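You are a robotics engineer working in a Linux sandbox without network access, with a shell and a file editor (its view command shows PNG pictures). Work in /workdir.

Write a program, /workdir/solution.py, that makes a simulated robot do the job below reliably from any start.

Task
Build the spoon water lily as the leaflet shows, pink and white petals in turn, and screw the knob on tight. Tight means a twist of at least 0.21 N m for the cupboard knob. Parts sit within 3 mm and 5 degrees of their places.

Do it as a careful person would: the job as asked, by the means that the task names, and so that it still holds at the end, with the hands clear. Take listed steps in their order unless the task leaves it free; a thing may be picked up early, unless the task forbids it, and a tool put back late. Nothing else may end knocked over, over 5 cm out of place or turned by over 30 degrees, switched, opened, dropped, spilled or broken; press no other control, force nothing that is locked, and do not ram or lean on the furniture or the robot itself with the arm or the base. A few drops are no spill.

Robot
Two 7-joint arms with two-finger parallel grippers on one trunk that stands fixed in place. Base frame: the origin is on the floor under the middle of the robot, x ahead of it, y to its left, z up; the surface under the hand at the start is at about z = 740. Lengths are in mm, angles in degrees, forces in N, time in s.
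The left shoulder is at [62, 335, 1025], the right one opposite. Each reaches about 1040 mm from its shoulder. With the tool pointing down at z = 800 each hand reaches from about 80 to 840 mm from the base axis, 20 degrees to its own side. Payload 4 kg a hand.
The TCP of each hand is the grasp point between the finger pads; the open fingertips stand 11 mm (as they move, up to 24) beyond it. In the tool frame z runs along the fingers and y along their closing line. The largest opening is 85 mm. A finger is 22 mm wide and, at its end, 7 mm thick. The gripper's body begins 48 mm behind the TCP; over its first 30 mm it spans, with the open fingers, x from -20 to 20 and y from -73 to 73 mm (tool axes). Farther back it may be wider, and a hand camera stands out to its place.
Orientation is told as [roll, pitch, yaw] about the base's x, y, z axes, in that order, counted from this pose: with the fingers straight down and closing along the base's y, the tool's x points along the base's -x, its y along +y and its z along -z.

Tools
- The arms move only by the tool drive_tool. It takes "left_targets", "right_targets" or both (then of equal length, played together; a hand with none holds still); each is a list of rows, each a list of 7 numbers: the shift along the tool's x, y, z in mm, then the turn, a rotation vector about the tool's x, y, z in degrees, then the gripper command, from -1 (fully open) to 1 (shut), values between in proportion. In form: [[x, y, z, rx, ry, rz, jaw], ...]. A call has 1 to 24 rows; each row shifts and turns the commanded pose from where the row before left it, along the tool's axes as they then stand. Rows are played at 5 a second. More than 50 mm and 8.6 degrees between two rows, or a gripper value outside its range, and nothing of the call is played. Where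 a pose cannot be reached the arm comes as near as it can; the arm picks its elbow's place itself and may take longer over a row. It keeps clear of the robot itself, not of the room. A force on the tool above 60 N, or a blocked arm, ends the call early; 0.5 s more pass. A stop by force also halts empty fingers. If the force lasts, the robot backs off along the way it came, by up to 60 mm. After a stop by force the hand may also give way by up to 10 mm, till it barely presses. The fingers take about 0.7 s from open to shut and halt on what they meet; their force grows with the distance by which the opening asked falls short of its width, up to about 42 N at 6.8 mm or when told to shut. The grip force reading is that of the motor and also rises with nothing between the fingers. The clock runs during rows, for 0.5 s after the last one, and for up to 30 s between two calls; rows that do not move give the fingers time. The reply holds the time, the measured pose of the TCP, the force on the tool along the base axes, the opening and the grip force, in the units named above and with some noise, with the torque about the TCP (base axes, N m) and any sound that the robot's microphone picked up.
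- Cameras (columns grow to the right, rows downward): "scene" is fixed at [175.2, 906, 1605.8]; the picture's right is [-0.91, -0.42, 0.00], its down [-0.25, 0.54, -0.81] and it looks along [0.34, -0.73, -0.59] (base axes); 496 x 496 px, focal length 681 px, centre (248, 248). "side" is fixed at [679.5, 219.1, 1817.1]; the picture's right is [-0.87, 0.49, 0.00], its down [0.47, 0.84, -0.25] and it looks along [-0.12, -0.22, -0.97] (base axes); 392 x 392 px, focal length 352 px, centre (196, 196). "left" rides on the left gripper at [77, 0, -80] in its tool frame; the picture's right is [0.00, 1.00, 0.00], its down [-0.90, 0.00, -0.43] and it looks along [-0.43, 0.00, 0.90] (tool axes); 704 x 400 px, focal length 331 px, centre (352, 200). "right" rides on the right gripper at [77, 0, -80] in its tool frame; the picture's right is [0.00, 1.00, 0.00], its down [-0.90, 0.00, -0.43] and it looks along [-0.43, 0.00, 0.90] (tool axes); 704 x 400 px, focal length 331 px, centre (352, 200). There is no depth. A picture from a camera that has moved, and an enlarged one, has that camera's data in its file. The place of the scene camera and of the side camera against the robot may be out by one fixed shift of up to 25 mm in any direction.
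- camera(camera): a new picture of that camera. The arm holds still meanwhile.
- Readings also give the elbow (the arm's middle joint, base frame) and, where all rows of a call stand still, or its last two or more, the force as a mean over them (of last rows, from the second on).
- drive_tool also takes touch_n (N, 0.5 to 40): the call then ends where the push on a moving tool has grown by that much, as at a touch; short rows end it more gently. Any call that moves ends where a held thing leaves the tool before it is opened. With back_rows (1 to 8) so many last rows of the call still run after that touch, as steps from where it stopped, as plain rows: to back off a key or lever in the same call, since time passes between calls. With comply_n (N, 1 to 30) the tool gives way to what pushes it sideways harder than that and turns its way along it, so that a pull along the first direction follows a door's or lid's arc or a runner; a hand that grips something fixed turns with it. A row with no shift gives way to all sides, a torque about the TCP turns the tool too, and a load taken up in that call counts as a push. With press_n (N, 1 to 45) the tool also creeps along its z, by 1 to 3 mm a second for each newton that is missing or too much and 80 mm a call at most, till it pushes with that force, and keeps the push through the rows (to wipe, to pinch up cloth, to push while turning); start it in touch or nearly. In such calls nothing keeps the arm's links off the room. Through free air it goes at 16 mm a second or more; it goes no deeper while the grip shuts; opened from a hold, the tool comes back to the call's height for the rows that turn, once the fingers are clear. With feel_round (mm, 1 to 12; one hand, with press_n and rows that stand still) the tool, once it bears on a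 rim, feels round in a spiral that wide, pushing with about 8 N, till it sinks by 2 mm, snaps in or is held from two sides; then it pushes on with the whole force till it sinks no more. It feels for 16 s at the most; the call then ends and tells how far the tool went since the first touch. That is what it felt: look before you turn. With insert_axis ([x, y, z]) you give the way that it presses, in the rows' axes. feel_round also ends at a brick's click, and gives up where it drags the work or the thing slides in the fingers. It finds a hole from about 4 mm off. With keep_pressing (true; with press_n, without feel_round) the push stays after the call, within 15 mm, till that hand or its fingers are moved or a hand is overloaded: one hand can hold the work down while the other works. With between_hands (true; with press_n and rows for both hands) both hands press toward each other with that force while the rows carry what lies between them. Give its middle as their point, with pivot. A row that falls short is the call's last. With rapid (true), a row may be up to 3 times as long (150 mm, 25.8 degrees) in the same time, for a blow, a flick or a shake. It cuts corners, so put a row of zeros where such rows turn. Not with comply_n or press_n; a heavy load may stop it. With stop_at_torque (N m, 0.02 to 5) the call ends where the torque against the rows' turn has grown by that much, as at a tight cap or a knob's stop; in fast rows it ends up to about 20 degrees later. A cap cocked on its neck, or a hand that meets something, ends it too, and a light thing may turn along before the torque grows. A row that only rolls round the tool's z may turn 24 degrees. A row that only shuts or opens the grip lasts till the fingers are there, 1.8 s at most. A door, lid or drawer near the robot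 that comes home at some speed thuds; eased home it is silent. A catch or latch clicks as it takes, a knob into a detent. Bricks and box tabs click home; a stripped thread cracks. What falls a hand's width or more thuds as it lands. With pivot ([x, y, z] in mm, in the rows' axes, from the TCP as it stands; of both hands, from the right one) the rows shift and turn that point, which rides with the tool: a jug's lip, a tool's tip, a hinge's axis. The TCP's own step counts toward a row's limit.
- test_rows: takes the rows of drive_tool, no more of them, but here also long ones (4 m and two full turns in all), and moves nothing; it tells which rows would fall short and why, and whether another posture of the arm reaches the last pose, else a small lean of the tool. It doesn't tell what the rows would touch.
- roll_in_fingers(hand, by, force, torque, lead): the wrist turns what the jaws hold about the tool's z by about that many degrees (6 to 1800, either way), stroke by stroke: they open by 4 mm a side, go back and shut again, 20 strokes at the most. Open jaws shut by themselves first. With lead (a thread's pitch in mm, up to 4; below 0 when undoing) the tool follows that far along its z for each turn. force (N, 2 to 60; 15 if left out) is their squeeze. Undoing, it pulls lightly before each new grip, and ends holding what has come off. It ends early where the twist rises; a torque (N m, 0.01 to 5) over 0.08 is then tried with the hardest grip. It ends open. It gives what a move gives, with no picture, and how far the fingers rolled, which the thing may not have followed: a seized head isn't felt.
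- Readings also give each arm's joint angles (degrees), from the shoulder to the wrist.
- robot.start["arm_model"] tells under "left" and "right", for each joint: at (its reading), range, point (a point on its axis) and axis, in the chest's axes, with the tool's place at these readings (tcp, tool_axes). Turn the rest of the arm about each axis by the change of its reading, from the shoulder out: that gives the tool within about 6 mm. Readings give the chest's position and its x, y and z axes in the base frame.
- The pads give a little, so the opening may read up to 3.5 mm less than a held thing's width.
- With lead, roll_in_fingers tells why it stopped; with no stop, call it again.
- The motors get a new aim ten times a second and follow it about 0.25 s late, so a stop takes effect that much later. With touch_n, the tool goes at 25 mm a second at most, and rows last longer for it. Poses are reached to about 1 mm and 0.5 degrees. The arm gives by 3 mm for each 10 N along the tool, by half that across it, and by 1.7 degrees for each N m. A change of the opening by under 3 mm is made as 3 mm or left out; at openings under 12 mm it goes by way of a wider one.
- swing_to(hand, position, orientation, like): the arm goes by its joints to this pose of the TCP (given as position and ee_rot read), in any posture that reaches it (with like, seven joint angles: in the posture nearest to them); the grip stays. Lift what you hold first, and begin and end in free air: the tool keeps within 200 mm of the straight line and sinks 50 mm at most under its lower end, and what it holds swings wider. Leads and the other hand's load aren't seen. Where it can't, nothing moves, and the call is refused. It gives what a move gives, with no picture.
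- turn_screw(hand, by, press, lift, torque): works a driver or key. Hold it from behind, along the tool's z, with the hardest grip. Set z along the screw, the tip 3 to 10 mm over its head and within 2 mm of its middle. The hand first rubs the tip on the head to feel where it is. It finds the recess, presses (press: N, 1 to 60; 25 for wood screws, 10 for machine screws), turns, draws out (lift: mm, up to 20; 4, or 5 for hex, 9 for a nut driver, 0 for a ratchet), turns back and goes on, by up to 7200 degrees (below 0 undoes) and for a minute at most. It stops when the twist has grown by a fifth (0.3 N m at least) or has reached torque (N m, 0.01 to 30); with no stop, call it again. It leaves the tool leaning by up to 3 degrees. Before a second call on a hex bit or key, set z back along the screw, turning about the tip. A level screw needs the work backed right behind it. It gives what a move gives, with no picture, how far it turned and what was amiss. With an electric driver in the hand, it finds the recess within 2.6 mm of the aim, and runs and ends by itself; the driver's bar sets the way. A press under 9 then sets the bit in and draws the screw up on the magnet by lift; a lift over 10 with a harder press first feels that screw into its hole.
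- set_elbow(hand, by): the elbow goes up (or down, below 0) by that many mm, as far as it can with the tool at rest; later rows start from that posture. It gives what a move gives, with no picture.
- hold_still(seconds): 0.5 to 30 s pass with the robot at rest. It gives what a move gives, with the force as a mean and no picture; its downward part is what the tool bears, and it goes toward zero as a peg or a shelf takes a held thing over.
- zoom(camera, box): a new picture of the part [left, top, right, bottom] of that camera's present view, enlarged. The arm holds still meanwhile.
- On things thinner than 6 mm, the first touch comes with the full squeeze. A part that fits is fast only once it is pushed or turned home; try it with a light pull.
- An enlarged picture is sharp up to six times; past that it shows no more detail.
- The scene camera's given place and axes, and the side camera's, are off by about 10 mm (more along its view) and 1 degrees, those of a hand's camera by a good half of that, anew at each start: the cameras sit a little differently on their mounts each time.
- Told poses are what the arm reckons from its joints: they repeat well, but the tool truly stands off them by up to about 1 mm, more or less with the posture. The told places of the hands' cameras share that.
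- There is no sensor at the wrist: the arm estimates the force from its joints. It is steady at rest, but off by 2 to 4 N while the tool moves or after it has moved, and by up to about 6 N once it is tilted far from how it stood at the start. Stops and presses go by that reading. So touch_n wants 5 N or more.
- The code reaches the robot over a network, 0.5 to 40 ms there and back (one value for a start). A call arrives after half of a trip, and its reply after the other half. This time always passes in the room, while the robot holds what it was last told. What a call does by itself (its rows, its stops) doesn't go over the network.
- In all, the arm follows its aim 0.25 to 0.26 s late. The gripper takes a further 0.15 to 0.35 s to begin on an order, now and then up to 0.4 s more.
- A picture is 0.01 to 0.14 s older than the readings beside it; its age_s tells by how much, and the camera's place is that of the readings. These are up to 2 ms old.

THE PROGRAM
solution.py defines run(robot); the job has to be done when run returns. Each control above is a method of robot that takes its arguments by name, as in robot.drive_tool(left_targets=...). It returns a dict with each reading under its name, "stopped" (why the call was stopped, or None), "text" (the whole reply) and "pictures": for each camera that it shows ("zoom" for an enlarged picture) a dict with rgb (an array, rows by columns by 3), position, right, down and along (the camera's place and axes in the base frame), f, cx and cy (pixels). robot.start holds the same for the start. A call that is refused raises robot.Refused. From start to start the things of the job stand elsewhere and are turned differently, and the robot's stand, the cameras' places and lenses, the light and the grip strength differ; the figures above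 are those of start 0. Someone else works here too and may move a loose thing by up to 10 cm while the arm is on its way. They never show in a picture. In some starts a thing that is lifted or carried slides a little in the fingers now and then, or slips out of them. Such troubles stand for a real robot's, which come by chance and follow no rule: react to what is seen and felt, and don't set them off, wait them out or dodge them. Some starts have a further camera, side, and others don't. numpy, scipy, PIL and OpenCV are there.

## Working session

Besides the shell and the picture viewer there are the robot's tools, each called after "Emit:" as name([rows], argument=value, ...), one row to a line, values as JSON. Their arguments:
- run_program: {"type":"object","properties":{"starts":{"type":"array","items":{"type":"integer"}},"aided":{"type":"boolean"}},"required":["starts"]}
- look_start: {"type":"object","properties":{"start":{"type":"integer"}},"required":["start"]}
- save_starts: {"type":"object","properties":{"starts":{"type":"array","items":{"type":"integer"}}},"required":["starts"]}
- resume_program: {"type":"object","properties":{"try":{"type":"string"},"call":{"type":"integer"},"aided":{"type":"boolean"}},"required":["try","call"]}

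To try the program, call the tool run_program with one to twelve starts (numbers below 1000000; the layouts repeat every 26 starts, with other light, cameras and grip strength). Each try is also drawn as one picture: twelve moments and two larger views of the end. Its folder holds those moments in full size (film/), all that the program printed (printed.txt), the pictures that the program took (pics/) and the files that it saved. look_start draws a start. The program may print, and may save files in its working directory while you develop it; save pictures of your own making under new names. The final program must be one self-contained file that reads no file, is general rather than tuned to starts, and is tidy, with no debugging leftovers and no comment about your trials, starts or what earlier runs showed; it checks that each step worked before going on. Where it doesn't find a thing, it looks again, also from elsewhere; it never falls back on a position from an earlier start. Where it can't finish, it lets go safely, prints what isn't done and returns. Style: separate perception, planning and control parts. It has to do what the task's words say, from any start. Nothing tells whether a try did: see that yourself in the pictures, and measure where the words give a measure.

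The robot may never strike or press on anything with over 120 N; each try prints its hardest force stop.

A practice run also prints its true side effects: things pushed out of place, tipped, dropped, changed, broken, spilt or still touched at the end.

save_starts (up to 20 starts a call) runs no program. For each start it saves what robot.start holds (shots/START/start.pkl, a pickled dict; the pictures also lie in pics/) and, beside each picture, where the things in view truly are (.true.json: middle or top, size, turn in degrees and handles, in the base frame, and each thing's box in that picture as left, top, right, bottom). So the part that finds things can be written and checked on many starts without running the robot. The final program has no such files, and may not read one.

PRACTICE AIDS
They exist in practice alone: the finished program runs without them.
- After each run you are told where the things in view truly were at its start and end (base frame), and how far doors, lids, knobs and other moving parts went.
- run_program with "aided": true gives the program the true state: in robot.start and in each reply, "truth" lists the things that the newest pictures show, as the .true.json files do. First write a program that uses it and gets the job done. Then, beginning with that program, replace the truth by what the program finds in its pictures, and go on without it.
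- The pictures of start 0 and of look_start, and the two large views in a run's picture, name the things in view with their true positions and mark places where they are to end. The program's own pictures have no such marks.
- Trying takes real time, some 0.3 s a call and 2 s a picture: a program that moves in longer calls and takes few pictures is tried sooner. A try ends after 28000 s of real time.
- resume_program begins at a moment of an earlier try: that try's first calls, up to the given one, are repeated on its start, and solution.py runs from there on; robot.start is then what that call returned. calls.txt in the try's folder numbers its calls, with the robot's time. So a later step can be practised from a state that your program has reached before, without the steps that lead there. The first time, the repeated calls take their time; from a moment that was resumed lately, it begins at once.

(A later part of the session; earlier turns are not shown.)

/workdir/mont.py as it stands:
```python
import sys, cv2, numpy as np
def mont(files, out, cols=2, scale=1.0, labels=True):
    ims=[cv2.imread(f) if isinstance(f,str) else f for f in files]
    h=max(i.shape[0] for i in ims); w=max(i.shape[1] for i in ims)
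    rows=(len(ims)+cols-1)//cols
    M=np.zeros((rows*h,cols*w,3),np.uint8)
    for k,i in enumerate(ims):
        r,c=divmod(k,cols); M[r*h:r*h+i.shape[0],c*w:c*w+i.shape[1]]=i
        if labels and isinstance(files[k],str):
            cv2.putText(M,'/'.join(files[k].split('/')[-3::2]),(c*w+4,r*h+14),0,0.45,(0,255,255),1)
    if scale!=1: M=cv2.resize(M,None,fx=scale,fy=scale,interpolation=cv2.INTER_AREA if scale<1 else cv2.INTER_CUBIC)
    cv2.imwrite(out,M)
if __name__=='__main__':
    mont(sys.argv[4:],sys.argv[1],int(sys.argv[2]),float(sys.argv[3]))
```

View /workdir/v/m.png

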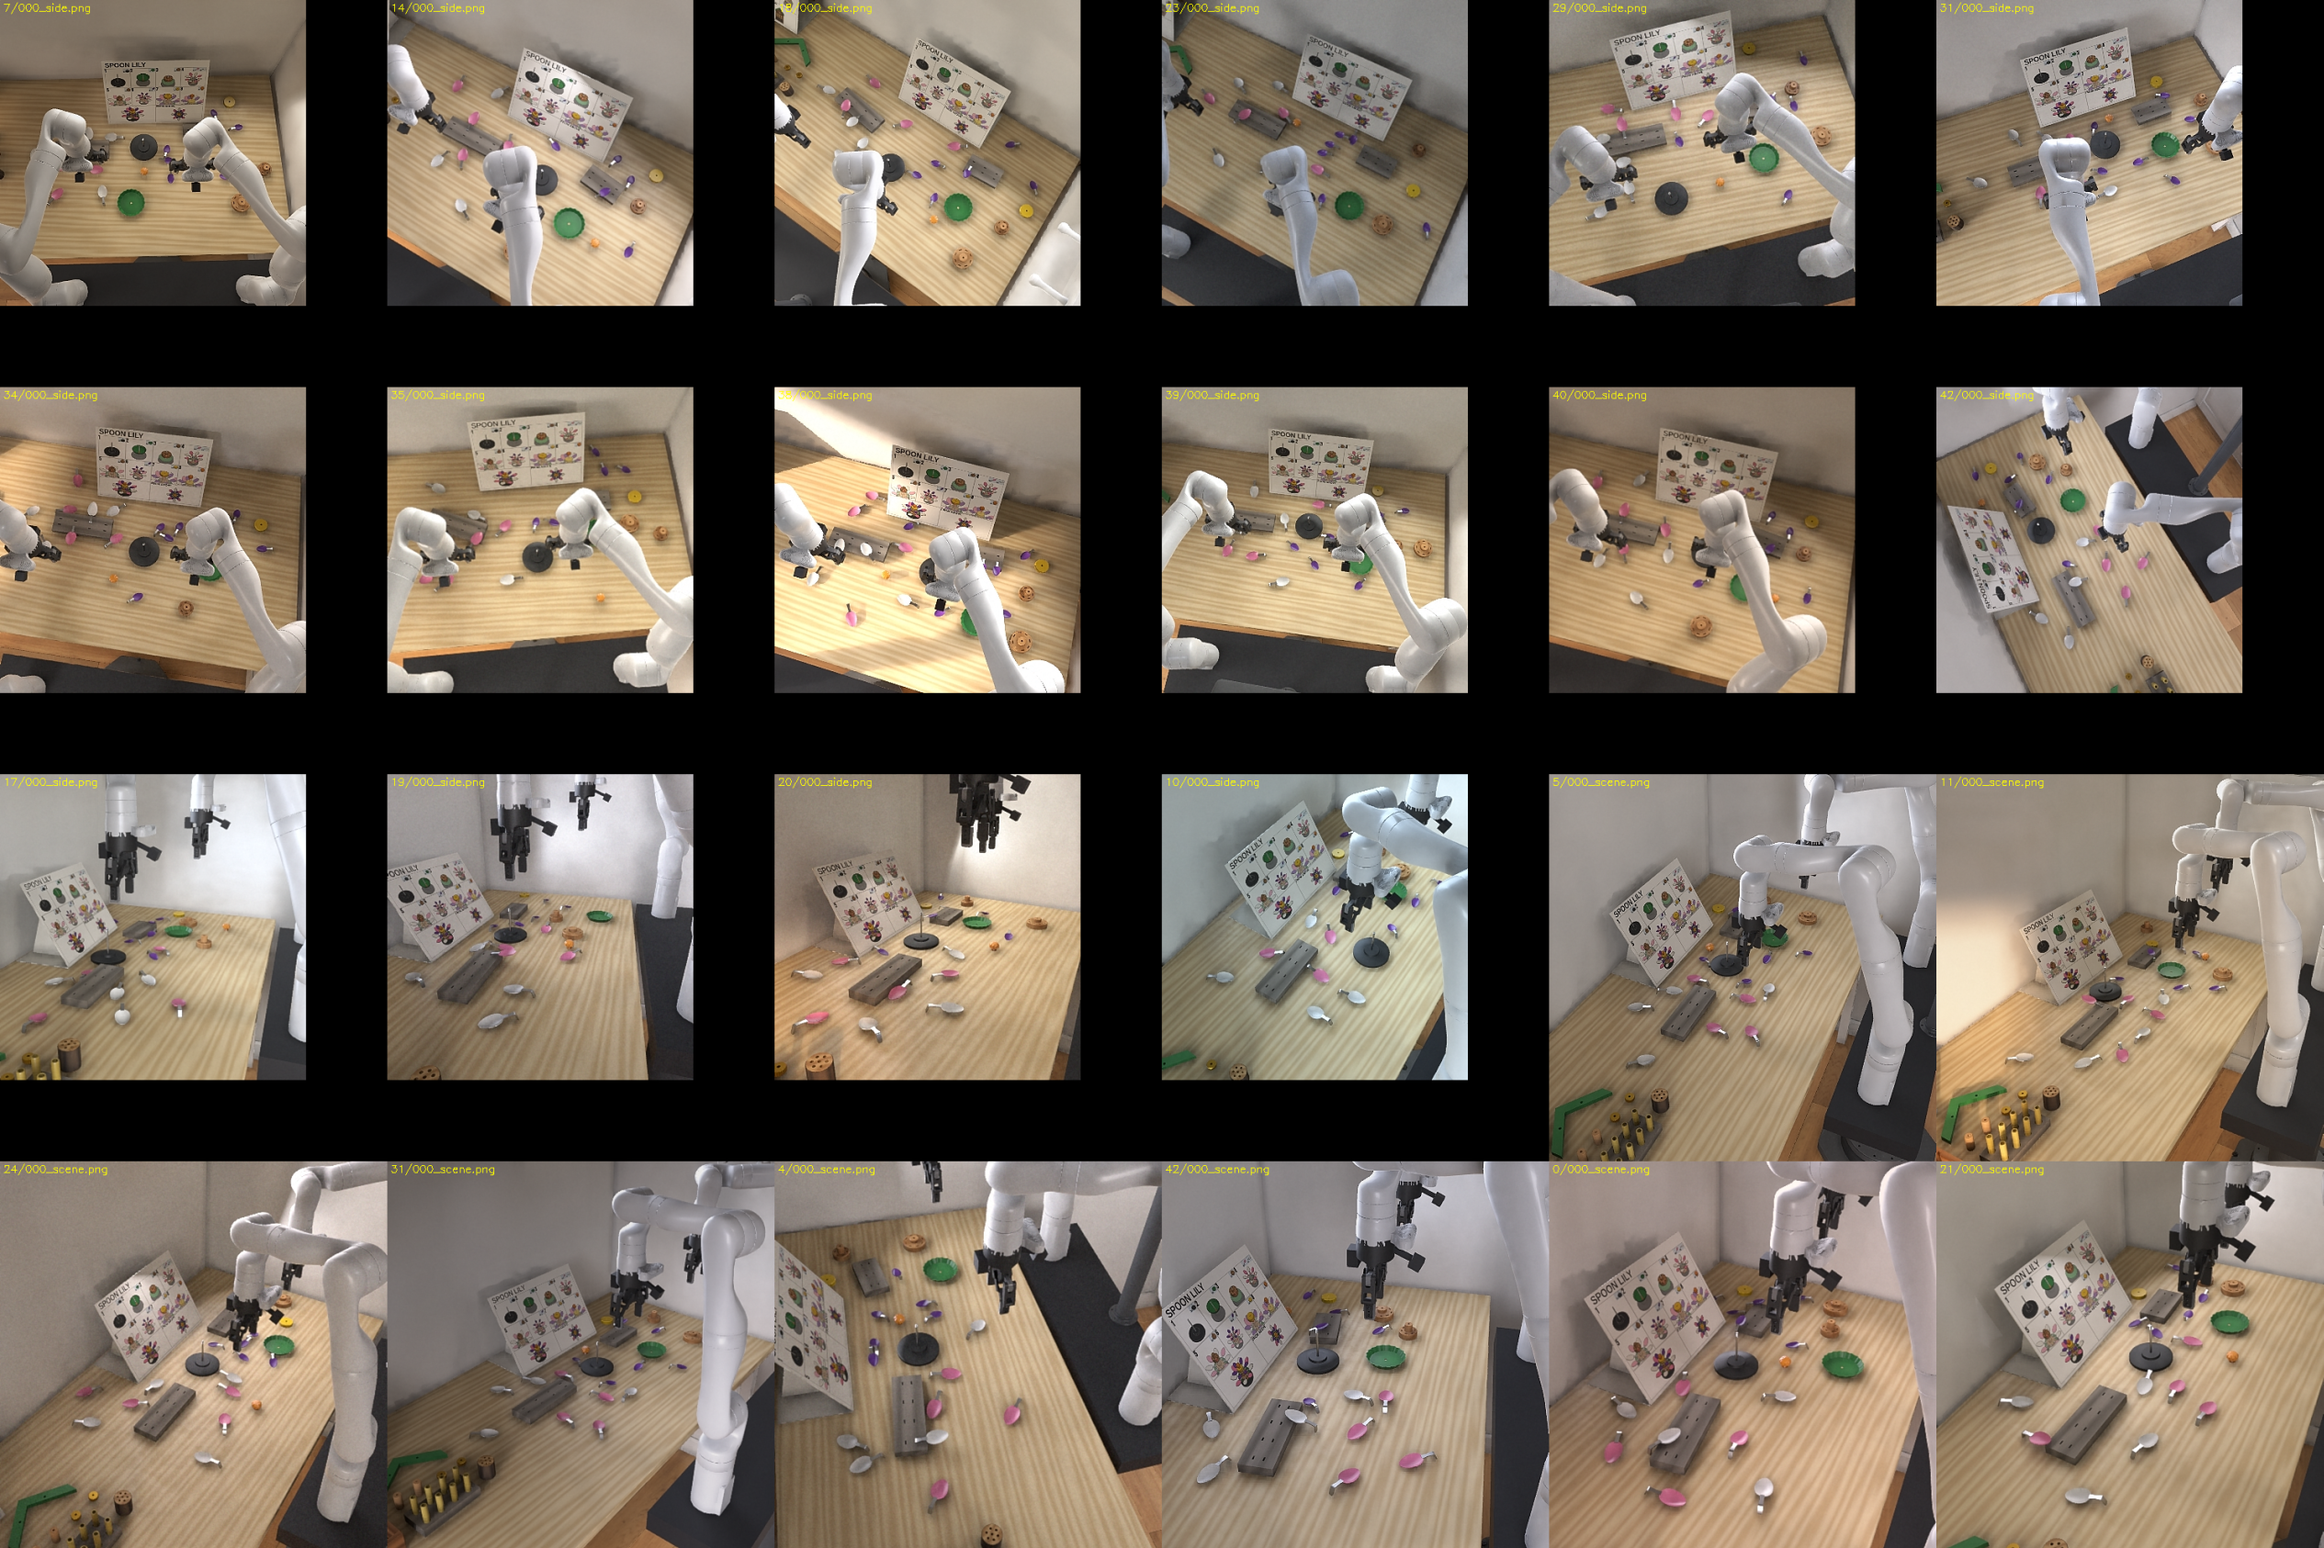

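```bash
cd /workdir && ls runs/034_start37/fit_09[5-9]* runs/034_start37/fit_1[5-7]* | head -20; grep -A8 "^\[955 " runs/034_start37/log.txt | cut -c1-250;  grep -A8 "^\[1621 " runs/034_start37/log.txt | cut -c1-250; ls runs/034_start37/pics | wc -l; sed -n 110,480p src/f_plan.py
```

```text
runs/034_start37/fit_0955_confirm.jpg
runs/034_start37/fit_0968_close_in.jpg
runs/034_start37/fit_1505_close_in.jpg
runs/034_start37/fit_1630_close_in.jpg
runs/034_start37/fit_1665_close_in.jpg
runs/034_start37/fit_1716_close_in.jpg
runs/034_start37/fit_1751_close_in.jpg
runs/034_start37/fit_1786_close_in.jpg
[955 1340s]    confirm d=[ 0.51  0.32 -0.8 ] r=[-0.4  1.  -0.2] score 0.81 n174 
[955 1340s] TAKE right teaspoon [ 691.8 -158.2  744.8] yaw-41.9 tilt2.2 pitch-2 roll1 w0 lean0 DRAG slot None cost 4.1
[968 1368s]    close_in d=[-1.47 -0.09  1.34] r=[0. 0. 0.] score 0.82 n150 
[972 1371s]    call drive_tool {'touch_n': 6} stopped: stopped in row 11 (right hand): touch {'stopped in row 11 (right hand)': "the force on the tool changed by as much as was asked; the commanded pose now lies on the row's line, as far along as the
[974 1380s]    drag pull [-80.   0.   0.]  
[991 1392s]    review +teaspoon [ 705.  -129.8  741.4] yaw-100.9 tilt26.1 s0.68
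[991 1392s]    look_over [ 639. -183.  774.] []  cpu4
[991 1392s] TAKE right teaspoon [ 612.1 -287.8  741.3] yaw-34.3 tilt26.8 pitch-0 roll-0 w8 lean27 RELAY slot 4 cost 1.5
[1002 1416s]    close_in d=[-1.39 -0.03  0.97] r=[0.2 1.2 0.4] score 0.81 n211 
[1012 1426s]    check_hold d=[ 0.17 -0.36 -0.07] r=[-0.9 -0.1 -0. ] score 0.74 n33 
[1621 2061s]    review +teaspoon [ 699.3 -133.8  742.2] yaw-64.4 tilt59.6 s0.81
[1621 2061s]    look_over [ 699. -175.  752.] []  cpu4
[1621 2061s] TAKE left teaspoon [ 699.3 -133.8  742.2] yaw-64.4 tilt59.6 pitch-23 roll3 w0 lean58 DRAG slot None cost 7.7
[1630 2083s]    close_in d=[-1.04 -0.97  1.31] r=[0. 0. 0.] score 0.80 n198 
[1636 2088s]    call drive_tool {'touch_n': 6} stopped: stopped in row 12 (left hand): touch {'stopped in row 12 (left hand)': "the force on the tool changed by as much as was asked; the commanded pose now lies on the row's line, as far along as the 
[1638 2096s]    drag pull [-55.   0.   0.]  
[1656 2112s]    review +teaspoon [ 700.9 -133.9  742. ] yaw-64.9 tilt55.2 s0.82
[1656 2112s]    look_over [ 636. -179.  755.] []  cpu3
[1656 2112s] TAKE left teaspoon [ 700.9 -133.9  742. ] yaw-64.9 tilt55.2 pitch-24 roll-2 w0 lean58 DRAG slot None cost 14.5
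[1665 2134s]    close_in d=[-1.03 -1.64  0.79] r=[0. 0. 0.] score 0.79 n172 
[1671 2139s]    call drive_tool {'touch_n': 6} stopped: stopped in row 10 (left hand): touch {'stopped in row 10 (left hand)': "the force on the tool changed by as much as was asked; the commanded pose now lies on the row's line, as far along as the 
1336
def pinch(point, width, pitch, past, roll=0.0):
    """Both tool poses that close along y with the fingertips some way past a point."""
    lean = shift(point) @ turn(X, roll) @ turn(Y, pitch)
    return [lean @ turn(Z, side) @ TOOL_DOWN @ shift(0, 0, past - fingertip(width)) for side in (0, 180)]


def spoon_grasps(spoon):
    """By the stem for the slot; only to move a spoon, also askew, by the bend, the tang or the bowl."""
    width, (length, breadth) = spoon.width, spoon.bowl_size
    usual, opening, grasps = 0.85 * width - 1, width + 8, []
    for along, pitch, roll in itertools.product(usual + np.array([-2, 0, 1.5, 3.5, 6]), range(-60, 61, 5),
                                                (0, -15, 15, -30, 30)):
        firm = roll == 0 and -30 <= pitch <= 45
        if firm or (along == usual and pitch % 10 == 0):
            cost = abs(pitch - 5) / 50 + abs(along - usual) / 15 + abs(roll) / 12
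            grasps += [Grasp(tool, width, opening, cost, firm)
                       for tool in pinch(place(spoon.stem, along * X), width, pitch, 3.5, roll)]
    for along, pitch, roll in itertools.product((-5, 0), range(-70, 61, 10), (0, -20, 20)):
        grasps += [Grasp(tool, width, opening, 0.4 + abs(pitch) / 100 + abs(roll) / 12, False)
                   for tool in pinch(place(spoon.stem, along * X), width, pitch, 5.0, roll)]
    for pitch in range(130, 300, 5):
        grasps += [Grasp(tool, width, opening, 0.5, False) for tool in pinch(8 * Z, width, pitch, 4.0)]
    pads = surface_points(Convex(corners([-11, 11], [-width, width], fingertip(width) - np.array([0, 40]))), 2.0)
    grasps = [grasp for grasp in grasps if spoon.pieces[-1].distance(place(grasp.tool, pads)).min() > -0.3]
    for pitch in range(-45, 30, 10):
        grasps += [Grasp(tool, breadth, breadth + 8, 2.5 + abs(pitch + 15) / 30, False)
                   for tool in pinch(place(spoon.bowl, -0.06 * length * X), breadth, pitch, 5.0)]
    return grasps


def round_grasps(width, depth, turns, firm_lean=30):
    """Across a round part, with the lowest corner of the pads at about that depth."""
    grasps = []
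    for angle, lean in itertools.product(turns, range(-40, 41, 10)):
        aside = np.clip(lean / 4, -6, 6)
        point = (depth + (11 - abs(aside)) * abs(np.sin(np.radians(lean)))) * Z
        tool = turn(Z, angle) @ pinch(point, width, lean, 0.0)[0] @ shift(aside, 0, 0)
        grasps.append(Grasp(tool, width, width + 12, abs(lean) / 40, abs(lean) <= firm_lean))
    return grasps


def tin_grasps():
    """By the sloping wall."""
    return [Grasp(turn(Z, angle) @ shift(50.4, 0, 9.0) @ turn(Y, 33.0) @ TOOL_DOWN @ turn(Z, side)
                  @ shift(0, 0, -fingertip(9)), 4.0, 12.0, 0.0, axial=True)
            for angle in range(0, 360, 18) for side in (-90, 90)]


@functools.cache
def grasps_of(kind):
    if "spoon" in kind:
        return spoon_grasps(SHAPES[kind])
    around = range(0, 360, 30)
    return {"tin": tin_grasps,
            "large hub": lambda: round_grasps(30, 23, around, 20),
            "small hub": lambda: round_grasps(24, 29, around),
            "disc": lambda: round_grasps(52, 4.5, around, 20),
            "knob": lambda: round_grasps(31, 10, np.arange(22.5, 360, 45), 0),
            "stand": lambda: round_grasps(6, ROD_TOP - 60, around)}[kind]()


def firm_grasps(kind):
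    return [grasp for grasp in grasps_of(kind) if grasp.firm]


def presses_on(thing):
    """Ways to set the shut fingers' tips on a spoon's bowl."""
    leans = np.vstack([np.zeros(3), *(ring(angle, 0, 8) for angle in (15, 30, 45, 58))])
    return [Grasp(inverse(thing.pose) @ shift(thing.centre + 3 * Z) @ turn(lean) @ turn(Z, yaw) @ TOOL_DOWN
                  @ shift(0, 0, -fingertip(0)), 0.0, 0.0, np.linalg.norm(lean) / 30, False)
            for yaw in heading(thing.pose[:, 0]) + np.arange(0, 360, 45) for lean in leans]


@dataclass(eq=False)
class Seat:
    """Where a part is to end; it comes straight down to there from some height."""
    pose: np.ndarray
    rise: float
    entry: float = 0.0          # the height at which it begins to go in
    base: Thing = None          # the thing that takes it
    slot: int = None
    cost: float = 0.0


STEPS = (["stand"], ["tin"], ["large hub"], ["pink spoon", "white spoon"], ["small hub"], ["teaspoon"],
         ["disc"], ["knob"])
PARTS = sum(STEPS, [])
STACK = {"tin": 22.0, "large hub": 24.0, "small hub": 56.0, "disc": 89.7, "knob": 109.0}
KNOB_TRAVEL = 7.0
SLOT_DEPTHS = {"large hub": 16.0, "small hub": 14.3}


def slot_seat(hub, slot):
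    depth = SLOT_DEPTHS[hub.kind]
    return Seat(hub.pose @ hub.solid.slots[slot] @ shift(0, 0, -depth), 40.0, depth, hub, slot)


def slot_of(spoon, hub):
    return int(np.argmin([np.linalg.norm((hub.pose @ slot - spoon.pose)[:3, 3]) for slot in hub.solid.slots]))


def seats_for(kind, world):
    """The places in the lily that may take a part now."""
    if "spoon" in kind:
        hub, = world.built(hub_for(kind))
        taken = {slot_of(spoon, hub): spoon.kind for spoon in world.lily
                 if "spoon" in spoon.kind and hub_for(spoon.kind) == hub.kind}
        return [slot_seat(hub, slot) for slot in range(len(hub.solid.slots)) if slot not in taken and (
            kind == "teaspoon" or all(((slot - other) % 2 == 0) == (kind == its) for other, its in taken.items()))]
    stand, = world.built("stand")
    first = 0.0
    if kind == "small hub":
        hub, = world.built("large hub")
        first = heading((hub.pose @ hub.solid.slots[slot_of(world.built("white spoon")[0], hub)])[:, 0])
    entry = ROD_TOP - STACK[kind]
    return [Seat(shift(stand.pose[:3, 3] + STACK[kind] * Z) @ turn(Z, first + angle), entry + 12, entry, stand)
            for angle in range(0, 360, 30)]


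# ======================================================================================
# Planning: which hand takes which part, and where it puts it
# ======================================================================================

PARKED = {"left": np.array([290.0, 410, 1020]), "right": np.array([290.0, -410, 1020])}


@dataclass
class Pick:
    hand: str
    thing: Thing
    grasp: Grasp
    seats: list                 # where the thing is wanted
    direct: bool                # or else it is first put down somewhere better
    cost: float
    pull: np.ndarray = None     # if given, the thing is not lifted but dragged by this much


class Planner:
    """Costs are small numbers for easy moves, and inf for what can't be done."""

    STEEPEST, DETOUR, DRAG = 64.0, 6.0, 4.0

    def __init__(self, world, arms):
        self.world, self.arms = world, arms
        self.failures = {hand: [] for hand in arms}     # tool poses at which something went wrong

    def heights(self, *without):
        return Heights(self.world.ground, self.world.others(*without))

    def final_heights(self, *without):
        """The same, with the lily as large as it will be."""
        finished = [Thing("finished lily", thing.pose) for thing in self.world.things if thing.kind == "stand"]
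        return Heights(self.world.ground, self.world.others(*without) + finished)

    def reach(self, hand, paths, heights):
        """Postures along short paths of the tool, and their strain."""
        arm = self.arms[hand]
        postures, strain = arm.postures_along(paths)
        joints = arm.forward(np.nan_to_num(postures[:, -1]))[1]
        ends = np.stack([joints[:, 5], np.asarray(paths)[:, -1, :3, 3]], 1)
        other = PARKED["left" if hand == "right" else "right"]
        free = (heights.clears(forearm_points(joints), Heights.WIDE)
                & (np.linalg.norm((ends - other)[..., :2], axis=2) > 230).all(1))
        return postures, np.where(free, strain, np.inf)

    def descents(self, tools, openings, rise, heights, rolls=(0,), hands=None):
        """The cost, for each hand and tool pose, of coming straight down to it and rolling there."""
        tools, openings = np.asarray(tools), np.broadcast_to(openings, len(tools))
        costs = np.full((len(self.arms), len(tools)), np.inf)
        upright = np.flatnonzero(-tools[:, 2, 2] > np.cos(np.radians(self.STEEPEST)))
        paths = np.stack([shift(0, 0, rise) @ tools @ turn(Z, rolls[0])] + [tools @ turn(Z, roll) for roll in rolls], 1)
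        for row, hand in enumerate(self.arms):
            if len(upright) and hand in (hands or self.arms):
                costs[row, upright] = self.reach(hand, paths[upright], heights)[1]
            for failure in self.failures[hand]:
                costs[row] += 2 * (np.linalg.norm((tools - failure) / [1, 1, 1, 40], axis=(1, 2)) < 0.4)
        for k in np.flatnonzero(np.isfinite(costs).any(0)):
            lean = angle_between(tools[k, :3, 2], -Z)
            costs[:, k] += heights.crowding(paths[k, 1:], hand_points(round(openings[k]))).max() + (lean / 70) ** 4
        return costs

    def pick_costs(self, thing, grasps, heights):
        """By hand and grasp."""
        pose = settled(thing.kind, thing.pose)
        tools, openings = [pose @ grasp.tool for grasp in grasps], [grasp.opening for grasp in grasps]
        return self.descents(tools, openings, 35.0, heights) + [grasp.cost for grasp in grasps]

    def seat_costs(self, kind, grasps, seats, heights, hands=None):
        """By hand, grasp and seat."""
        tools = [seat.pose @ grasp.tool for grasp in grasps for seat in seats]
        openings = np.repeat([grasp.width for grasp in grasps], len(seats))
        rolls = (-45, 0, 45) if kind == "knob" and seats[0].base else (0,)
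        costs = self.descents(tools, openings, seats[0].rise, heights, rolls, hands)
        return costs.reshape(len(self.arms), len(grasps), len(seats)) + [seat.cost for seat in seats]

    def best_seat(self, hand, load, width, seats):
        """The easiest of these seats for a thing as it is held, if it can be brought to any."""
        costs = self.seat_costs(load.kind, [Grasp(inverse(load.pose), width, width, 0.0)], seats, self.heights(), [hand])
        return seats[costs.min(0).argmin()] if np.isfinite(costs.min()) else None

    def pick_cost(self, hand, thing, grasp):
        return self.pick_costs(thing, [grasp], self.heights(thing))[list(self.arms).index(hand), 0]

    def lily_cost(self, stand, heights):
        """The cost of the hardest place for a petal, with the stand at this pose."""
        if not heights.clears(place(stand, ring(112, 55)), Heights.FAIR):
            return np.inf
        hubs = [Thing("small hub", raised(stand, STACK["small hub"]) @ turn(Z, angle)) for angle in range(0, 360, 15)]
        grasps = firm_grasps("teaspoon")
        costs = self.seat_costs("teaspoon", grasps, [slot_seat(hub, 0) for hub in hubs], heights).min(0)
        return (costs.T + [grasp.cost for grasp in grasps]).min(1).max()

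    def stand_pick(self, stand):
        """The next move to get the stand to where the hands can work all round it; None if it is there,
        or can't be brought there."""
        def base_along(pull):
            return place(stand.pose, ring(60, 2, 90)) + np.linspace(8 * unit(pull), pull, 8)[:, None]

        lasting = Heights(self.world.ground, [thing for thing in self.world.things if thing.kind not in PARTS])
        if self.lily_cost(stand.pose, lasting) < 3:
            return None
        pulls = [pull for pull in np.vstack([ring(length, 0, 12) for length in (25, 45, 70, 100)])
                 if pull[0] < 1 and lasting.clears(base_along(pull), Heights.TIGHT).all()]
        costs = [self.lily_cost(shift(pull) @ stand.pose, lasting) + np.linalg.norm(pull) / 60 for pull in pulls]
        for pull in (pulls[k] for k in np.argsort(costs)[:6] if costs[k] < 4):
            swept = base_along(pull).reshape(-1, 3)
            blocking = [thing for thing in self.world.lying(*PARTS[1:])
                        if not Heights(self.world.ground, [thing]).clears(swept, Heights.FAIR)]
            pick = self.detour(blocking[0], []) if blocking else self.drag_by(stand, grasps_of("stand"), pull, 0.0)
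            if pick:
                return pick
        return None

    def clearing_pick(self):
        """A way to move a part aside that the petals would hem in; or None."""
        for thing in self.world.lying(*PARTS):
            if np.linalg.norm(thing.middle - self.world.lily[0].middle) < 200:
                now, then = (self.pick_costs(thing, firm_grasps(thing.kind), heights(thing)).min()
                             for heights in (self.heights, self.final_heights))
                pick = (then > now + 0.8 or then > 3) and self.detour(thing, [])
                if pick:
                    return pick
        return None

    def next_pick(self, kinds, busy):
        """The best part of these kinds to take next, so that the later ones can be placed as well."""
        things = self.world.lying(*kinds)
        grasps = firm_grasps(kinds[0])
        allowed = {kind: seats_for(kind, self.world) for kind in kinds}
        seats = list({(seat.slot if seat.slot is not None else seat): seat
                      for kind in kinds for seat in allowed[kind]}.values())
        placing = self.seat_costs(kinds[0], grasps, seats, self.heights())
        change = np.array([0.0 if hand == busy else 0.3 for hand in self.arms])[:, None]
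        totals = np.array([(self.pick_costs(thing, grasps, self.heights(thing)) + change)[..., None] + placing
                           for thing in things])
        direct = totals.min((1, 2))
        costs = np.minimum(direct, np.minimum(placing.min((0, 1)), 100) + self.DETOUR)
        pairs = self.assignment(things, seats, allowed, costs)
        for row, column in sorted(pairs, key=lambda pair: costs[pair]):
            if direct[row, column] == costs[row, column]:
                hand, grasp = np.unravel_index(totals[row, ..., column].argmin(), placing.shape[:2])
                return Pick(list(self.arms)[hand], things[row], grasps[grasp], [seats[column]], True, costs[row, column])
            wanted = [seats[column]] if seats[column].slot is not None else seats
            pick = self.detour(things[row], wanted)
            if pick:
                return pick
        return None

    @staticmethod
    def assignment(things, seats, allowed, costs):
        """Pairs of a part and a seat. Petals of two colours may begin at the even or the odd slots."""
        options = []
        for parity in (0, 1):
            fitting = np.array([[seat.slot is None or (
                seat.slot in [other.slot for other in allowed[thing.kind]]
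                and (len(allowed) == 1 or (seat.slot % 2 == parity) == (thing.kind == "pink spoon")))
                for seat in seats] for thing in things])
            table = np.where(fitting, costs, 1e4)
            pairs = list(zip(*linear_sum_assignment(table)))
            options.append((sum(table[pair] for pair in pairs), [pair for pair in pairs if fitting[pair]]))
        return min(options)[1]

    def free_spots(self, radius, heights, count=4):
        """Bare places of the table that both hands reach well."""
        room = heights.room[::10, ::10]
        points = Grid(*ROOM, 10.0).points(TABLE) - [4.5, 4.5, 0]
        merit = np.minimum(room, radius + 60) - 0.2 * np.linalg.norm(points[..., :2] - [480, 0], axis=2)
        merit[(room < radius + 10) | (self.world.ground.inset(points) < 130)] = -np.inf
        spots = []
        while len(spots) < count and np.isfinite(merit.max()):
            spots.append(points[np.unravel_index(merit.argmax(), merit.shape)])
            merit[np.linalg.norm(points - spots[-1], axis=2) < 110] = -np.inf
        return spots

    def rests(self, kind, pitches, grasps, wanted, moved):
        """Ways to put a part down, with what it then costs to bring it to a wanted seat by one of the grasps.
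        Let go at any of the pitches, it comes to lie at the first one."""
        placing = np.zeros((len(self.arms), len(grasps)))
        if wanted:
            placing = self.seat_costs(kind, grasps, wanted, self.heights(moved)).min(2)
        useful = np.unique(np.argsort(placing + [grasp.cost for grasp in grasps], axis=1)[:, :12])
        heights, seats = self.final_heights(moved), []
        for spot, angle in itertools.product(self.free_spots(SHAPES[kind].radius, heights), range(0, 360, 45)):
            poses = [turn(Z, angle) @ turn(Y, pitch) for pitch in pitches]
            poses = [shift(*(spot - place(pose, SHAPES[kind].middle))[:2], -height_over_table(kind, pose)) @ pose
                     for pose in poses]
            picking = self.pick_costs(Thing(kind, poses[0]), [grasps[k] for k in useful], heights)
            seats += [Seat(pose, 35.0, cost=(picking + placing[:, useful]).min() + abs(pitch - pitches[0]) / 20)
                      for pose, pitch in zip(poses, pitches)]
        return seats

    def resting_seats(self, kind, wanted, moved=None):
        """First the ways to lay a part down upright; then, for a spoon, upside down and ready to be turned over."""
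        upright = self.rests(kind, (25, 5, 50, 72, 88) if "spoon" in kind else (0,), firm_grasps(kind), wanted, moved)
        yield upright
        if "spoon" in kind:
            from_behind = [grasp for grasp in grasps_of(kind) if (turn(Y, 193.5) @ grasp.tool)[2, 2] < -0.55]
            yield self.rests(kind, (193.5, 170, 215), from_behind, upright[3:80:5] + upright[4:80:5], moved)

    def detour(self, thing, wanted):
        """The best way to move a part that can't be brought to its seat as it lies; or None."""
        picking = self.pick_costs(thing, grasps_of(thing.kind), self.heights(thing))
        picks = self.relays(thing, picking, wanted)
        if "spoon" in thing.kind and (picking.min() > 1.5 or not picks):
            picks += self.drags(thing)
        return min(picks, key=lambda pick: pick.cost, default=None)

    def relays(self, thing, picking, wanted):
        """For each hand the best way to take a part and put it down better."""
        grasps, heights, picks = grasps_of(thing.kind), self.heights(thing), []
        for rests in self.resting_seats(thing.kind, wanted, thing) if np.isfinite(picking.min()) else []:
            for row, hand in enumerate(self.arms):
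                best = [k for k in np.argsort(picking[row]) if np.isfinite(picking[row, k])]
                for some in (best[first:first + 10] for first in range(0, len(best), 10)):
                    placing = self.seat_costs(thing.kind, [grasps[k] for k in some], rests, heights, [hand])
                    costs = picking[row, some] + placing[row].min(1)
                    if np.isfinite(costs.min()):
                        picks.append(Pick(hand, thing, grasps[some[costs.argmin()]], wanted, False, costs.min()))
                        break
            if picks:
                break
        return picks

    def drags(self, thing):
        """Ways to pull a spoon that is hemmed in over the table, to where it has more room."""
        def merit(pull):
            cells = MAP.cells(thing.points + pull)
            return (min(room[cells[:, 0], cells[:, 1]].min(), 40) - 0.1 * np.linalg.norm(pull) - 0.05 * pull[0]
                    + 0.3 * min(self.world.ground.inset(thing.centre + pull) - 130, 0))

        room = self.final_heights(thing).room
        low = Heights(self.world.ground, self.world.others(thing, *self.world.lily[1:]))
        points = place(raised(settled(thing.kind, thing.pose), 3), thing.solid.points)
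        pulls = [pull for pull in np.vstack([ring(length, 0, 16) for length in (30, 55, 80)])
                 if merit(pull) > merit(0 * pull) + 5
                 and low.clears(points + np.linspace(12 * unit(pull), pull, 12)[:, None], Heights.NONE).all()]
        picks = [self.drag_by(thing, presses_on(thing), pull, self.DRAG + (40 - merit(pull)) / 30)
                 for pull in sorted(pulls, key=merit)[-3:]]
        return [pick for pick in picks if pick]

    def drag_by(self, thing, grasps, pull, cost):
        """The best of these grasps for one pull; or None."""
        heights, tools = self.heights(thing), thing.pose @ np.array([grasp.tool for grasp in grasps])
        costs = np.max([self.descents(shift(share * pull) @ tools, grasps[0].opening, 35.0, heights)
                        for share in (0, 0.5, 1)], axis=0) + [cost + grasp.cost for grasp in grasps]
        hand, grasp = np.unravel_index(costs.argmin(), costs.shape)
        if np.isfinite(costs.min()):
            return Pick(list(self.arms)[hand], thing, grasps[grasp], [], False, costs.min(), pull)
        return None
```

```bash
cd /workdir && ls runs/034_start37/pics | grep -E "^(096[0-9]|097[0-9]|098[0-9]|099[01]|162[5-9]|1630)" | head -30; python mont.py v/m.png 3 0.8 runs/034_start37/fit_0968_close_in.jpg runs/034_start37/fit_1505_close_in.jpg runs/034_start37/fit_1630_close_in.jpg runs/034_start37/fit_1786_close_in.jpg runs/034_start37/film/08* runs/034_start37/film/11*; grep -A5 "^\[972 " runs/034_start37/log.txt | cut -c230-420; grep -A1 "^\[1636 " runs/034_start37/log.txt | cut -c230-420; sed -n '/^def lying_poses/,/^def sightings/p' src/d_find.py
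```

```text
1626_right.json
1626_right.png
1628_zoom.json
1628_zoom.png
1629_zoom.json
1629_zoom.png
1630_zoom.json
1630_zoom.png
, as far along as the tool got"} [718.7, -183.8, 794.9] [-1.6, -0.5, 1.2] 0.0 [0.11, -0.12, 0.04]





 as far along as the tool got"} [670.1, -179.9, 761.8] [-4.6, -0.8, 4.3] 0.0 [0.16, 0.18, 0.12]

def lying_poses(kind, view, point, angle):
    """The ways in which a thing may lie so that the view shows it at that point."""
    looks, solid = LOOKS[kind], SHAPES[kind]
    poses = []
    for (pitch, height), extra in itertools.product(looks.rests, looks.turns):
        pose = turn(Z, angle + extra) @ turn(Y, pitch)
        pose = shift(0, 0, TABLE + height - place(pose, solid.points)[:, 2].min()) @ pose
        centre = place(pose, centre_of(kind))
        poses.append(shift(view.at_height(view.project(point), centre[2]) - centre) @ pose)
    return poses


def tumbled_poses(kind, centre, headings):
    """Poses of a thing with its centre at a point, tipped every way."""
    if "spoon" in kind:
        tips = [turn(Y, pitch) @ turn(X, roll) @ inverse(SHAPES[kind].bowl)
                for pitch in (-25, 5, 35) for roll in range(0, 360, 45)]
    else:
        tips = [turn(Y, pitch) @ turn(Z, spin) @ shift(-centre_of(kind))
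                for pitch in range(0, 181, 30) for spin in LOOKS[kind].turns[::2]]
    return [shift(centre) @ turn(Z, angle) @ tip for angle in headings for tip in tips]


def has_colour(kind, pose, view):
    looks = LOOKS[kind]
    inside = ring(1, 0, 16) * [*looks.outline, 0] * 0.3 + centre_of(kind)
    _, red, yellow = np.median(view.tones(place(pose, inside)[None])[0], axis=0) - view.table_tones
    return looks.red[0] < red < looks.red[1] and looks.yellow[0] < yellow < looks.yellow[1]


def as_obstacles(things):
    return [(thing.solid, thing.pose) for thing in things]


def height_over_table(kind, pose):
    return place(pose, SHAPES[kind].points)[:, 2].min() - TABLE


def settled(kind, pose):
    """The pose of a lying thing, freed of what can only be an error of measurement."""
    if "spoon" not in kind and tilt_of(pose) < 8:
        pose = shift(pose[:3, 3]) @ turn(Z, heading(pose[:, 0]))
    return raised(pose, max(-height_over_table(kind, pose), 0))


def lying_slack(kind, doubt):
    """How far off a lying thing may be: spoons can lie askew, all else lies flat."""
    return doubt * np.array([1, 1, 1, 1.2, 1.5, 2] if "spoon" in kind else [2, 2, 0.4, 0.15, 0.15, 2])


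def fit_lying(kind, guesses, views, blurs, others):
    """The likeliest way in which a loose thing lies: not in the table, and rather upright than not."""
    def doubt(pose):
        return 0.005 * max(-3 - height_over_table(kind, pose), 0) + 0.04 * (tilt_of(pose) > 90)

    blurs = (SHAPES[kind].radius / 11, *blurs)
    fit = best_fit(SHAPES[kind], guesses, views, lying_slack(kind, 4), blurs, as_obstacles(others), doubt=doubt)
    return Thing(kind, settled(kind, fit.pose), fit.score)


def refit_lying(thing, seen_in, views, blurs, others):
    """The same for a thing that one view has shown at about its place."""
    guesses = lying_poses(thing.kind, seen_in, thing.centre, heading(thing.pose[:, 0]))
    seen = fit_lying(thing.kind, guesses + [thing.pose], views, blurs, others)
    if "spoon" in thing.kind and seen.score < SURE:
        guesses = tumbled_poses(thing.kind, seen.centre, heading(seen.pose[:, 0]) + np.array([0, 180]))
        other = fit_lying(thing.kind, guesses, views, blurs, others)
        seen = other if other.score > seen.score + 0.05 else seen
    return seen


def stands_in_line(thing, point, view):
    back = inverse(thing.pose)
    return thing.solid.hides(place(back, [point - 30 * unit(view.eye - point)]), place(back, view.eye))[0]


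def sightings(view, kinds, known):
```

View /workdir/v/m.png

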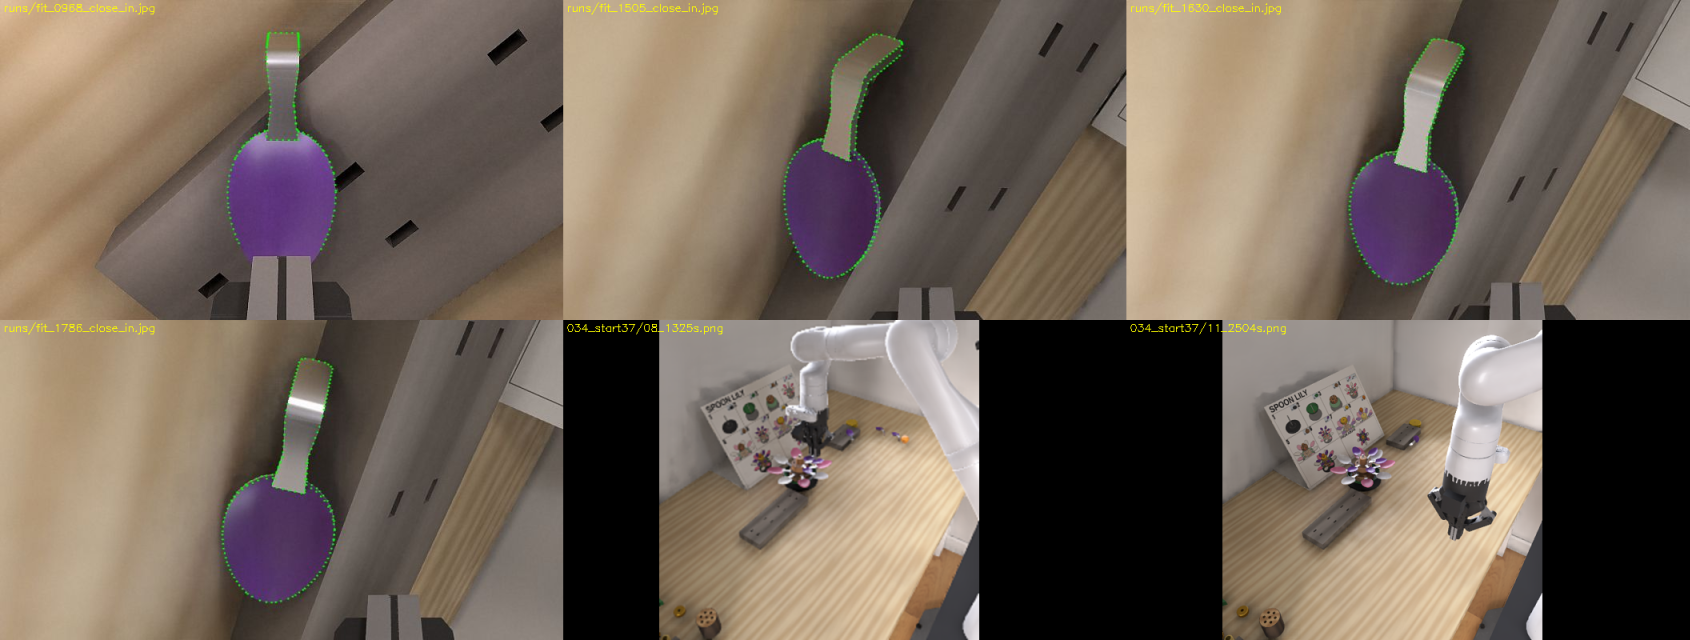

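```bash
cd /workdir && for f in runs/03[1-4]_*/log.txt; do awk -v f=$f '/TAKE/{t=$4" "$5} /left the tool/ && /call/{split($0,a,"} "); print substr(f,6,11), $1, t, $4, a[length(a)]}' $f | cut -c1-140; done; for s in 31 36 32; do echo == $s; python lg.py -b runs/034_start$s | cut -c1-190 | grep -v "^[0-9]* [lr] .* ok\.[0-9]*\[" | head -34; done
```

```text
031_start1/ [1052 right teaspoon drive_tool [644.8, -350.2, 794.1] [1.5, 1.2, 0.1] 0.0 [-0.48, -0.1, -0.16]
031_start2/ [216 right large swing_to [795.8, -475.1, 1003.4] [-0.4, 0.2, 0.7] 0.0 [0.1, -0.13, -0.12]
031_start3/ [167 right large drive_tool [480.4, -501.5, 904.0] [-0.6, -0.7, -1.8] 0.0 [0.22, -0.28, -0.09]
031_start3/ [530 left pink drive_tool [760.8, 217.7, 811.3] [-0.3, -1.7, 1.2] 0.0 [0.41, 0.04, -0.08]
031_start3/ [532 left pink drive_tool [762.3, 217.9, 831.8] [-0.8, -0.9, 2.4] 0.0 [0.41, -0.06, -0.08]
033_start11 [542 left white drive_tool [557.6, 33.1, 812.0] [0.3, 0.4, 0.3] 0.0 [0.0, -0.01, -0.16]
033_start9/ [899 right teaspoon drive_tool [846.8, -350.2, 909.7] [-2.2, 0.3, -1.1] 0.0 [-0.05, -0.26, -0.09]
034_start32 [610 right small drive_tool [604.8, -447.4, 930.1] [-0.5, -0.6, -1.3] 0.0 [0.0, -0.15, -0.03]
034_start32 [867 left teaspoon drive_tool [722.6, -80.2, 906.3] [0.1, 1.6, 1.1] 0.0 [-0.3, 0.14, -0.11]
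034_start36 [633 left pink swing_to [622.4, 101.0, 920.9] [-0.5, -0.4, -0.5] 0.0 [0.11, -0.1, -0.24]
034_start36 [856 right teaspoon drive_tool [426.4, -289.2, 908.8] [-0.3, 3.1, -2.2] 0.0 [-0.59, 0.18, 0.08]
034_start36 [1122 right teaspoon drive_tool [636.8, -59.6, 821.9] [2.0, 0.6, -2.2] 0.0 [-0.04, 0.14, 0.12]
== 31
== runs/034_start31
     109 162s survey missing [] cpu55
254 l pink (686,123) t22 p-20 l2 CLEAR w10 sN c0.5 close_in!.80
     262 403s PRINT Trying again: the pink spoon lies otherwise than it seemed.
263 l pink (690,124) t14 p-20 l7 CLEAR w10 sN c0.6 close_in!.80
     270 416s PRINT Trying again: the pink spoon lies otherwise than it seemed.
271 l pink (687,124) t23 p-40 l17 CLEAR w10 sN c0.9 cl.80[-0.5,-1.4,-2.7|-0.8,-0.4,0.1]
318 l teaspoon (729,33) t29 p-41 l15 DRAG w0 sN c5.5
     330 509s drag pull [30.61 73.91 0. ] 
394 l teaspoon (728,33) t31 p-44 l37 CLEAR w8 sN c4.8
     415 620s LOSE teaspoon [729.7 35.2 741.7] yaw-35.6 tilt29.8 opening 16.0
     415 620s PRINT Trying again: the teaspoon is not between the fingers as it should be.
434 l teaspoon (728,33) t29 p-42 l15 DRAG w0 sN c5.5
     450 663s drag pull [30.61 73.91 0. ] 
467 l teaspoon (728,32) t31 p-41 l26 CLEAR w8 sN c4.0
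     478 700s PRINT Trying again: there is less room round the teaspoon than it seemed.
479 l teaspoon (728,33) t29 p-54 l38 CLEAR w8 sN c5.0
     494 722s LOSE teaspoon [727.8 33.3 741.4] yaw-32.7 tilt29.2 opening 16.0
     494 722s PRINT Trying again: the teaspoon is not between the fingers as it should be.
512 l teaspoon (729,30) t29 p-42 l15 DRAG w0 sN c5.6
     524 764s drag pull [30.61 73.91 0. ] 
541 l teaspoon (728,31) t28 p-42 l15 DRAG w0 sN c5.5
     557 806s drag pull [30.61 73.91 0. ] 
573 l teaspoon (729,33) t28 p-45 l18 CLEAR w28 sN c4.6
1286 r teaspoon (802,-282) t4 p5 l5 RELAY w28 s5 c4.1
1411 r knob (359,-117) t0 p-0 l0 sN c0.7 in[0.1,1.5,0.7]
     1468 2191s tighten 0.385 d=[ 0.07 -0.21 -0.3 ] r=[-0.1 -0. 21.1]  ok.60[-0.3,0.1,0.8|1.3]
     1473 2195s PRINT The lily is built, and its knob is tightened with about 0.39 N m.
== 36
== runs/034_start36
     109 161s survey missing [] cpu55
517 r pink (588,178) t23 p5 l28 s3 c1.1
     531 777s PRINT Trying again: there is less room round the pink spoon than it seemed.
576 l pink (673,176) t23 p-10 l13 s5 c2.6
     596 868s LOSE pink spoon [675.4 176.9 740.8] yaw30.3 tilt21.8 opening 18.0
     596 868s PRINT Trying again: the pink spoon is not between the fingers as it should be.
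614 l pink (674,170) t24 p-15 l9 s5 c2.4
     633 call swing_to {} stopped: stopped (left hand): the held thing left the tool {'heard': 'thud', 'stopped (left hand)': 'the held thing left the tool; the commanded pose is now the mea
     633 916s PRINT Trying again: a swing was stopped: stopped (left hand): the held thing left the tool; the commanded pose is now the measured one.
836 r teaspoon (427,-316) t30 p5 l35 s3 c0.5
     856 call drive_tool {} stopped: stopped in row 4 (right hand): the held thing left the tool {'heard': 'thud', 'stopped in row 4 (right hand)': 'the held thing left the tool; the command
     856 1210s PRINT Trying again: a move was stopped: stopped in row 4 (right hand): the held thing left the tool; the commanded pose is now the measured one.
1093 r teaspoon (808,-504) t29 p-31 l17 RELAY w8 s3 c2.6 ch.73[0.2,-2.9,-0.3|-5.7,-0.0,2.2]
     1122 call drive_tool {'touch_n': 14} stopped: stopped in row 11 (right hand): the held thing left the tool {'stopped in row 11 (right hand)': 'the held thing left the tool; the commande
     1122 1563s PRINT Trying again: a move was stopped: stopped in row 11 (right hand): the held thing left the tool; the commanded pose is now the measured one.
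     1140 1577s review +teaspoon [685.7 -90.8 760.6] yaw122.0 tilt167.4 s0.83
1140 r teaspoon (685,-90) t167 p165 l2 RELAY w8 s3 c5.4
     1187 1641s review +teaspoon [641. -9.6 761. ] yaw-89.7 tilt167.8 s0.82
1187 l teaspoon (641,-9) t168 p-140 l52 RELAY w8 s3 c4.9
1318 r knob (615,-234) t0 p-0 l0 sN c0.0 ch.73[-0.3,-0.0,0.3|-0.9,0.9,-3.0]
1371 r knob (619,-47) t0 p-0 l0 sN c0.0 ch.60[-0.2,-0.2,0.3|-0.4,3.2,-0.1] T in[1.0,-0.9,1.1]
     1442 2159s tighten 0.077 d=[0.42 0.61 0.52] r=[-0.2 0.1 51. ] 
     1480 2222s tighten 0.246 d=[-0.22 -0.37 0.69] r=[ 0.1 0.1 51. ] 
     1518 2285s tighten 0.160 d=[-0.09 0.03 -0.2 ] r=[-0. 0.2 51.1]  confirm!.30
     1545 2303s PRINT Trying again: the knob does not sit in its place.
     1562 2316s look_over [443. 15. 852.] ['knob'] 
     1578 2329s look_over [573. 15. 852.] ['knob'] 
     1594 2339s look_over [443. 145. 852.] ['knob'] 
     1610 2350s look_over [313. 15. 852.] ['knob'] 
     1624 2360s look_over [ 443. -115. 852.] ['knob'] 
     1642 2377s look_over [531. 587. 740.] ['knob'] 
     1657 2388s look_over [622. 593. 740.] ['knob'] 
     1664 2392s look_over [528. 703. 740.] ['knob'] 
== 32
== runs/034_start32
     107 161s survey missing [] cpu52
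186 l pink (566,205) t26 p-10 l19 CLEAR w10 sN c0.5 ch.83[0.7,0.3,-1.4|2.6,-1.3,1.0] ch.82[-1.2,0.0,1.7|-0.3,2.9,-0.3]
373 l white (806,390) t25 p5 l30 s7 c0.4
     397 590s REFUSED swing_to it found no way there; nothing moved from [ 4. 46.2 -3. 56.1 28.4 56.8 115. ] [796.1 372.7 986.4] {'position': array([599.92, -12.42, 984.65]), 'orientation': 
591 r small (606,-447) t0 p5 l10 sN c0.6
     610 call drive_tool {} stopped: stopped in row 4 (right hand): the held thing left the tool {'hardest press of base, trunk or arm so far': '46 N', 'stopped in row 4 (right hand)': 'the 
     610 860s PRINT Trying again: a move was stopped: stopped in row 4 (right hand): the held thing left the tool; the commanded pose is now the measured one.
842 l teaspoon (746,-90) t28 p-0 l28 s5 c1.2
     867 call drive_tool {} stopped: stopped in row 4 (left hand): the held thing left the tool {'heard': 'thud', 'hardest press of base, trunk or arm so far': '46 N', 'stopped in row 4 (lef
     867 1202s PRINT Trying again: a move was stopped: stopped in row 4 (left hand): the held thing left the tool; the commanded pose is now the measured one.
     883 1213s review +teaspoon [ 720.5 -110.7 760.2] yaw86.7 tilt166.5 s0.85
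883 r teaspoon (720,-110) t166 p167 l0 DRAG w0 sN c5.3
     903 1251s drag pull [-11.48 27.72 0. ] 
     920 1264s review +teaspoon [716.7 -96.8 760.3] yaw87.5 tilt166.6 s0.85
920 r teaspoon (716,-96) t167 p165 l2 CLEAR w8 sN c5.2
     968 1332s review +teaspoon [418.6 -8.3 760.9] yaw-45.4 tilt167.8 s0.85
968 r teaspoon (809,-224) t27 p-34 l27 RELAY w8 s4 c3.7
     985 1360s LOSE teaspoon [ 808.9 -225.4 740.9] yaw-20.9 tilt28.1 opening 15.9
     985 1360s PRINT Trying again: the teaspoon is not between the fingers as it should be.
1007 r teaspoon (418,-8) t168 p-135 l57 RELAY w8 s4 c4.4
1104 r teaspoon (811,-222) t28 p-34 l19 RELAY w8 s5 c4.1
     1124 1547s LOSE teaspoon [ 810. -221.7 741.3] yaw-29.4 tilt28.9 opening 15.9
     1124 1547s PRINT Trying again: the teaspoon is not between the fingers as it should be.
1144 r teaspoon (812,-220) t28 p-42 l27 RELAY w8 s5 c3.4 ch.82[0.5,1.3,1.0|8.3,-2.2,1.9]
1280 l knob (489,184) t0 p-0 l0 sN c0.3 T in[0.5,-0.1,-0.7]
     1337 2017s tighten 0.315 d=[-0.22 0.02 -0.5 ] r=[ 0.2 -0.2 22.7]  ok.52[0.3,-0.7,1.1|0.9]
     1342 2021s PRINT The lily is built, and its knob is tightened with about 0.31 N m.
```

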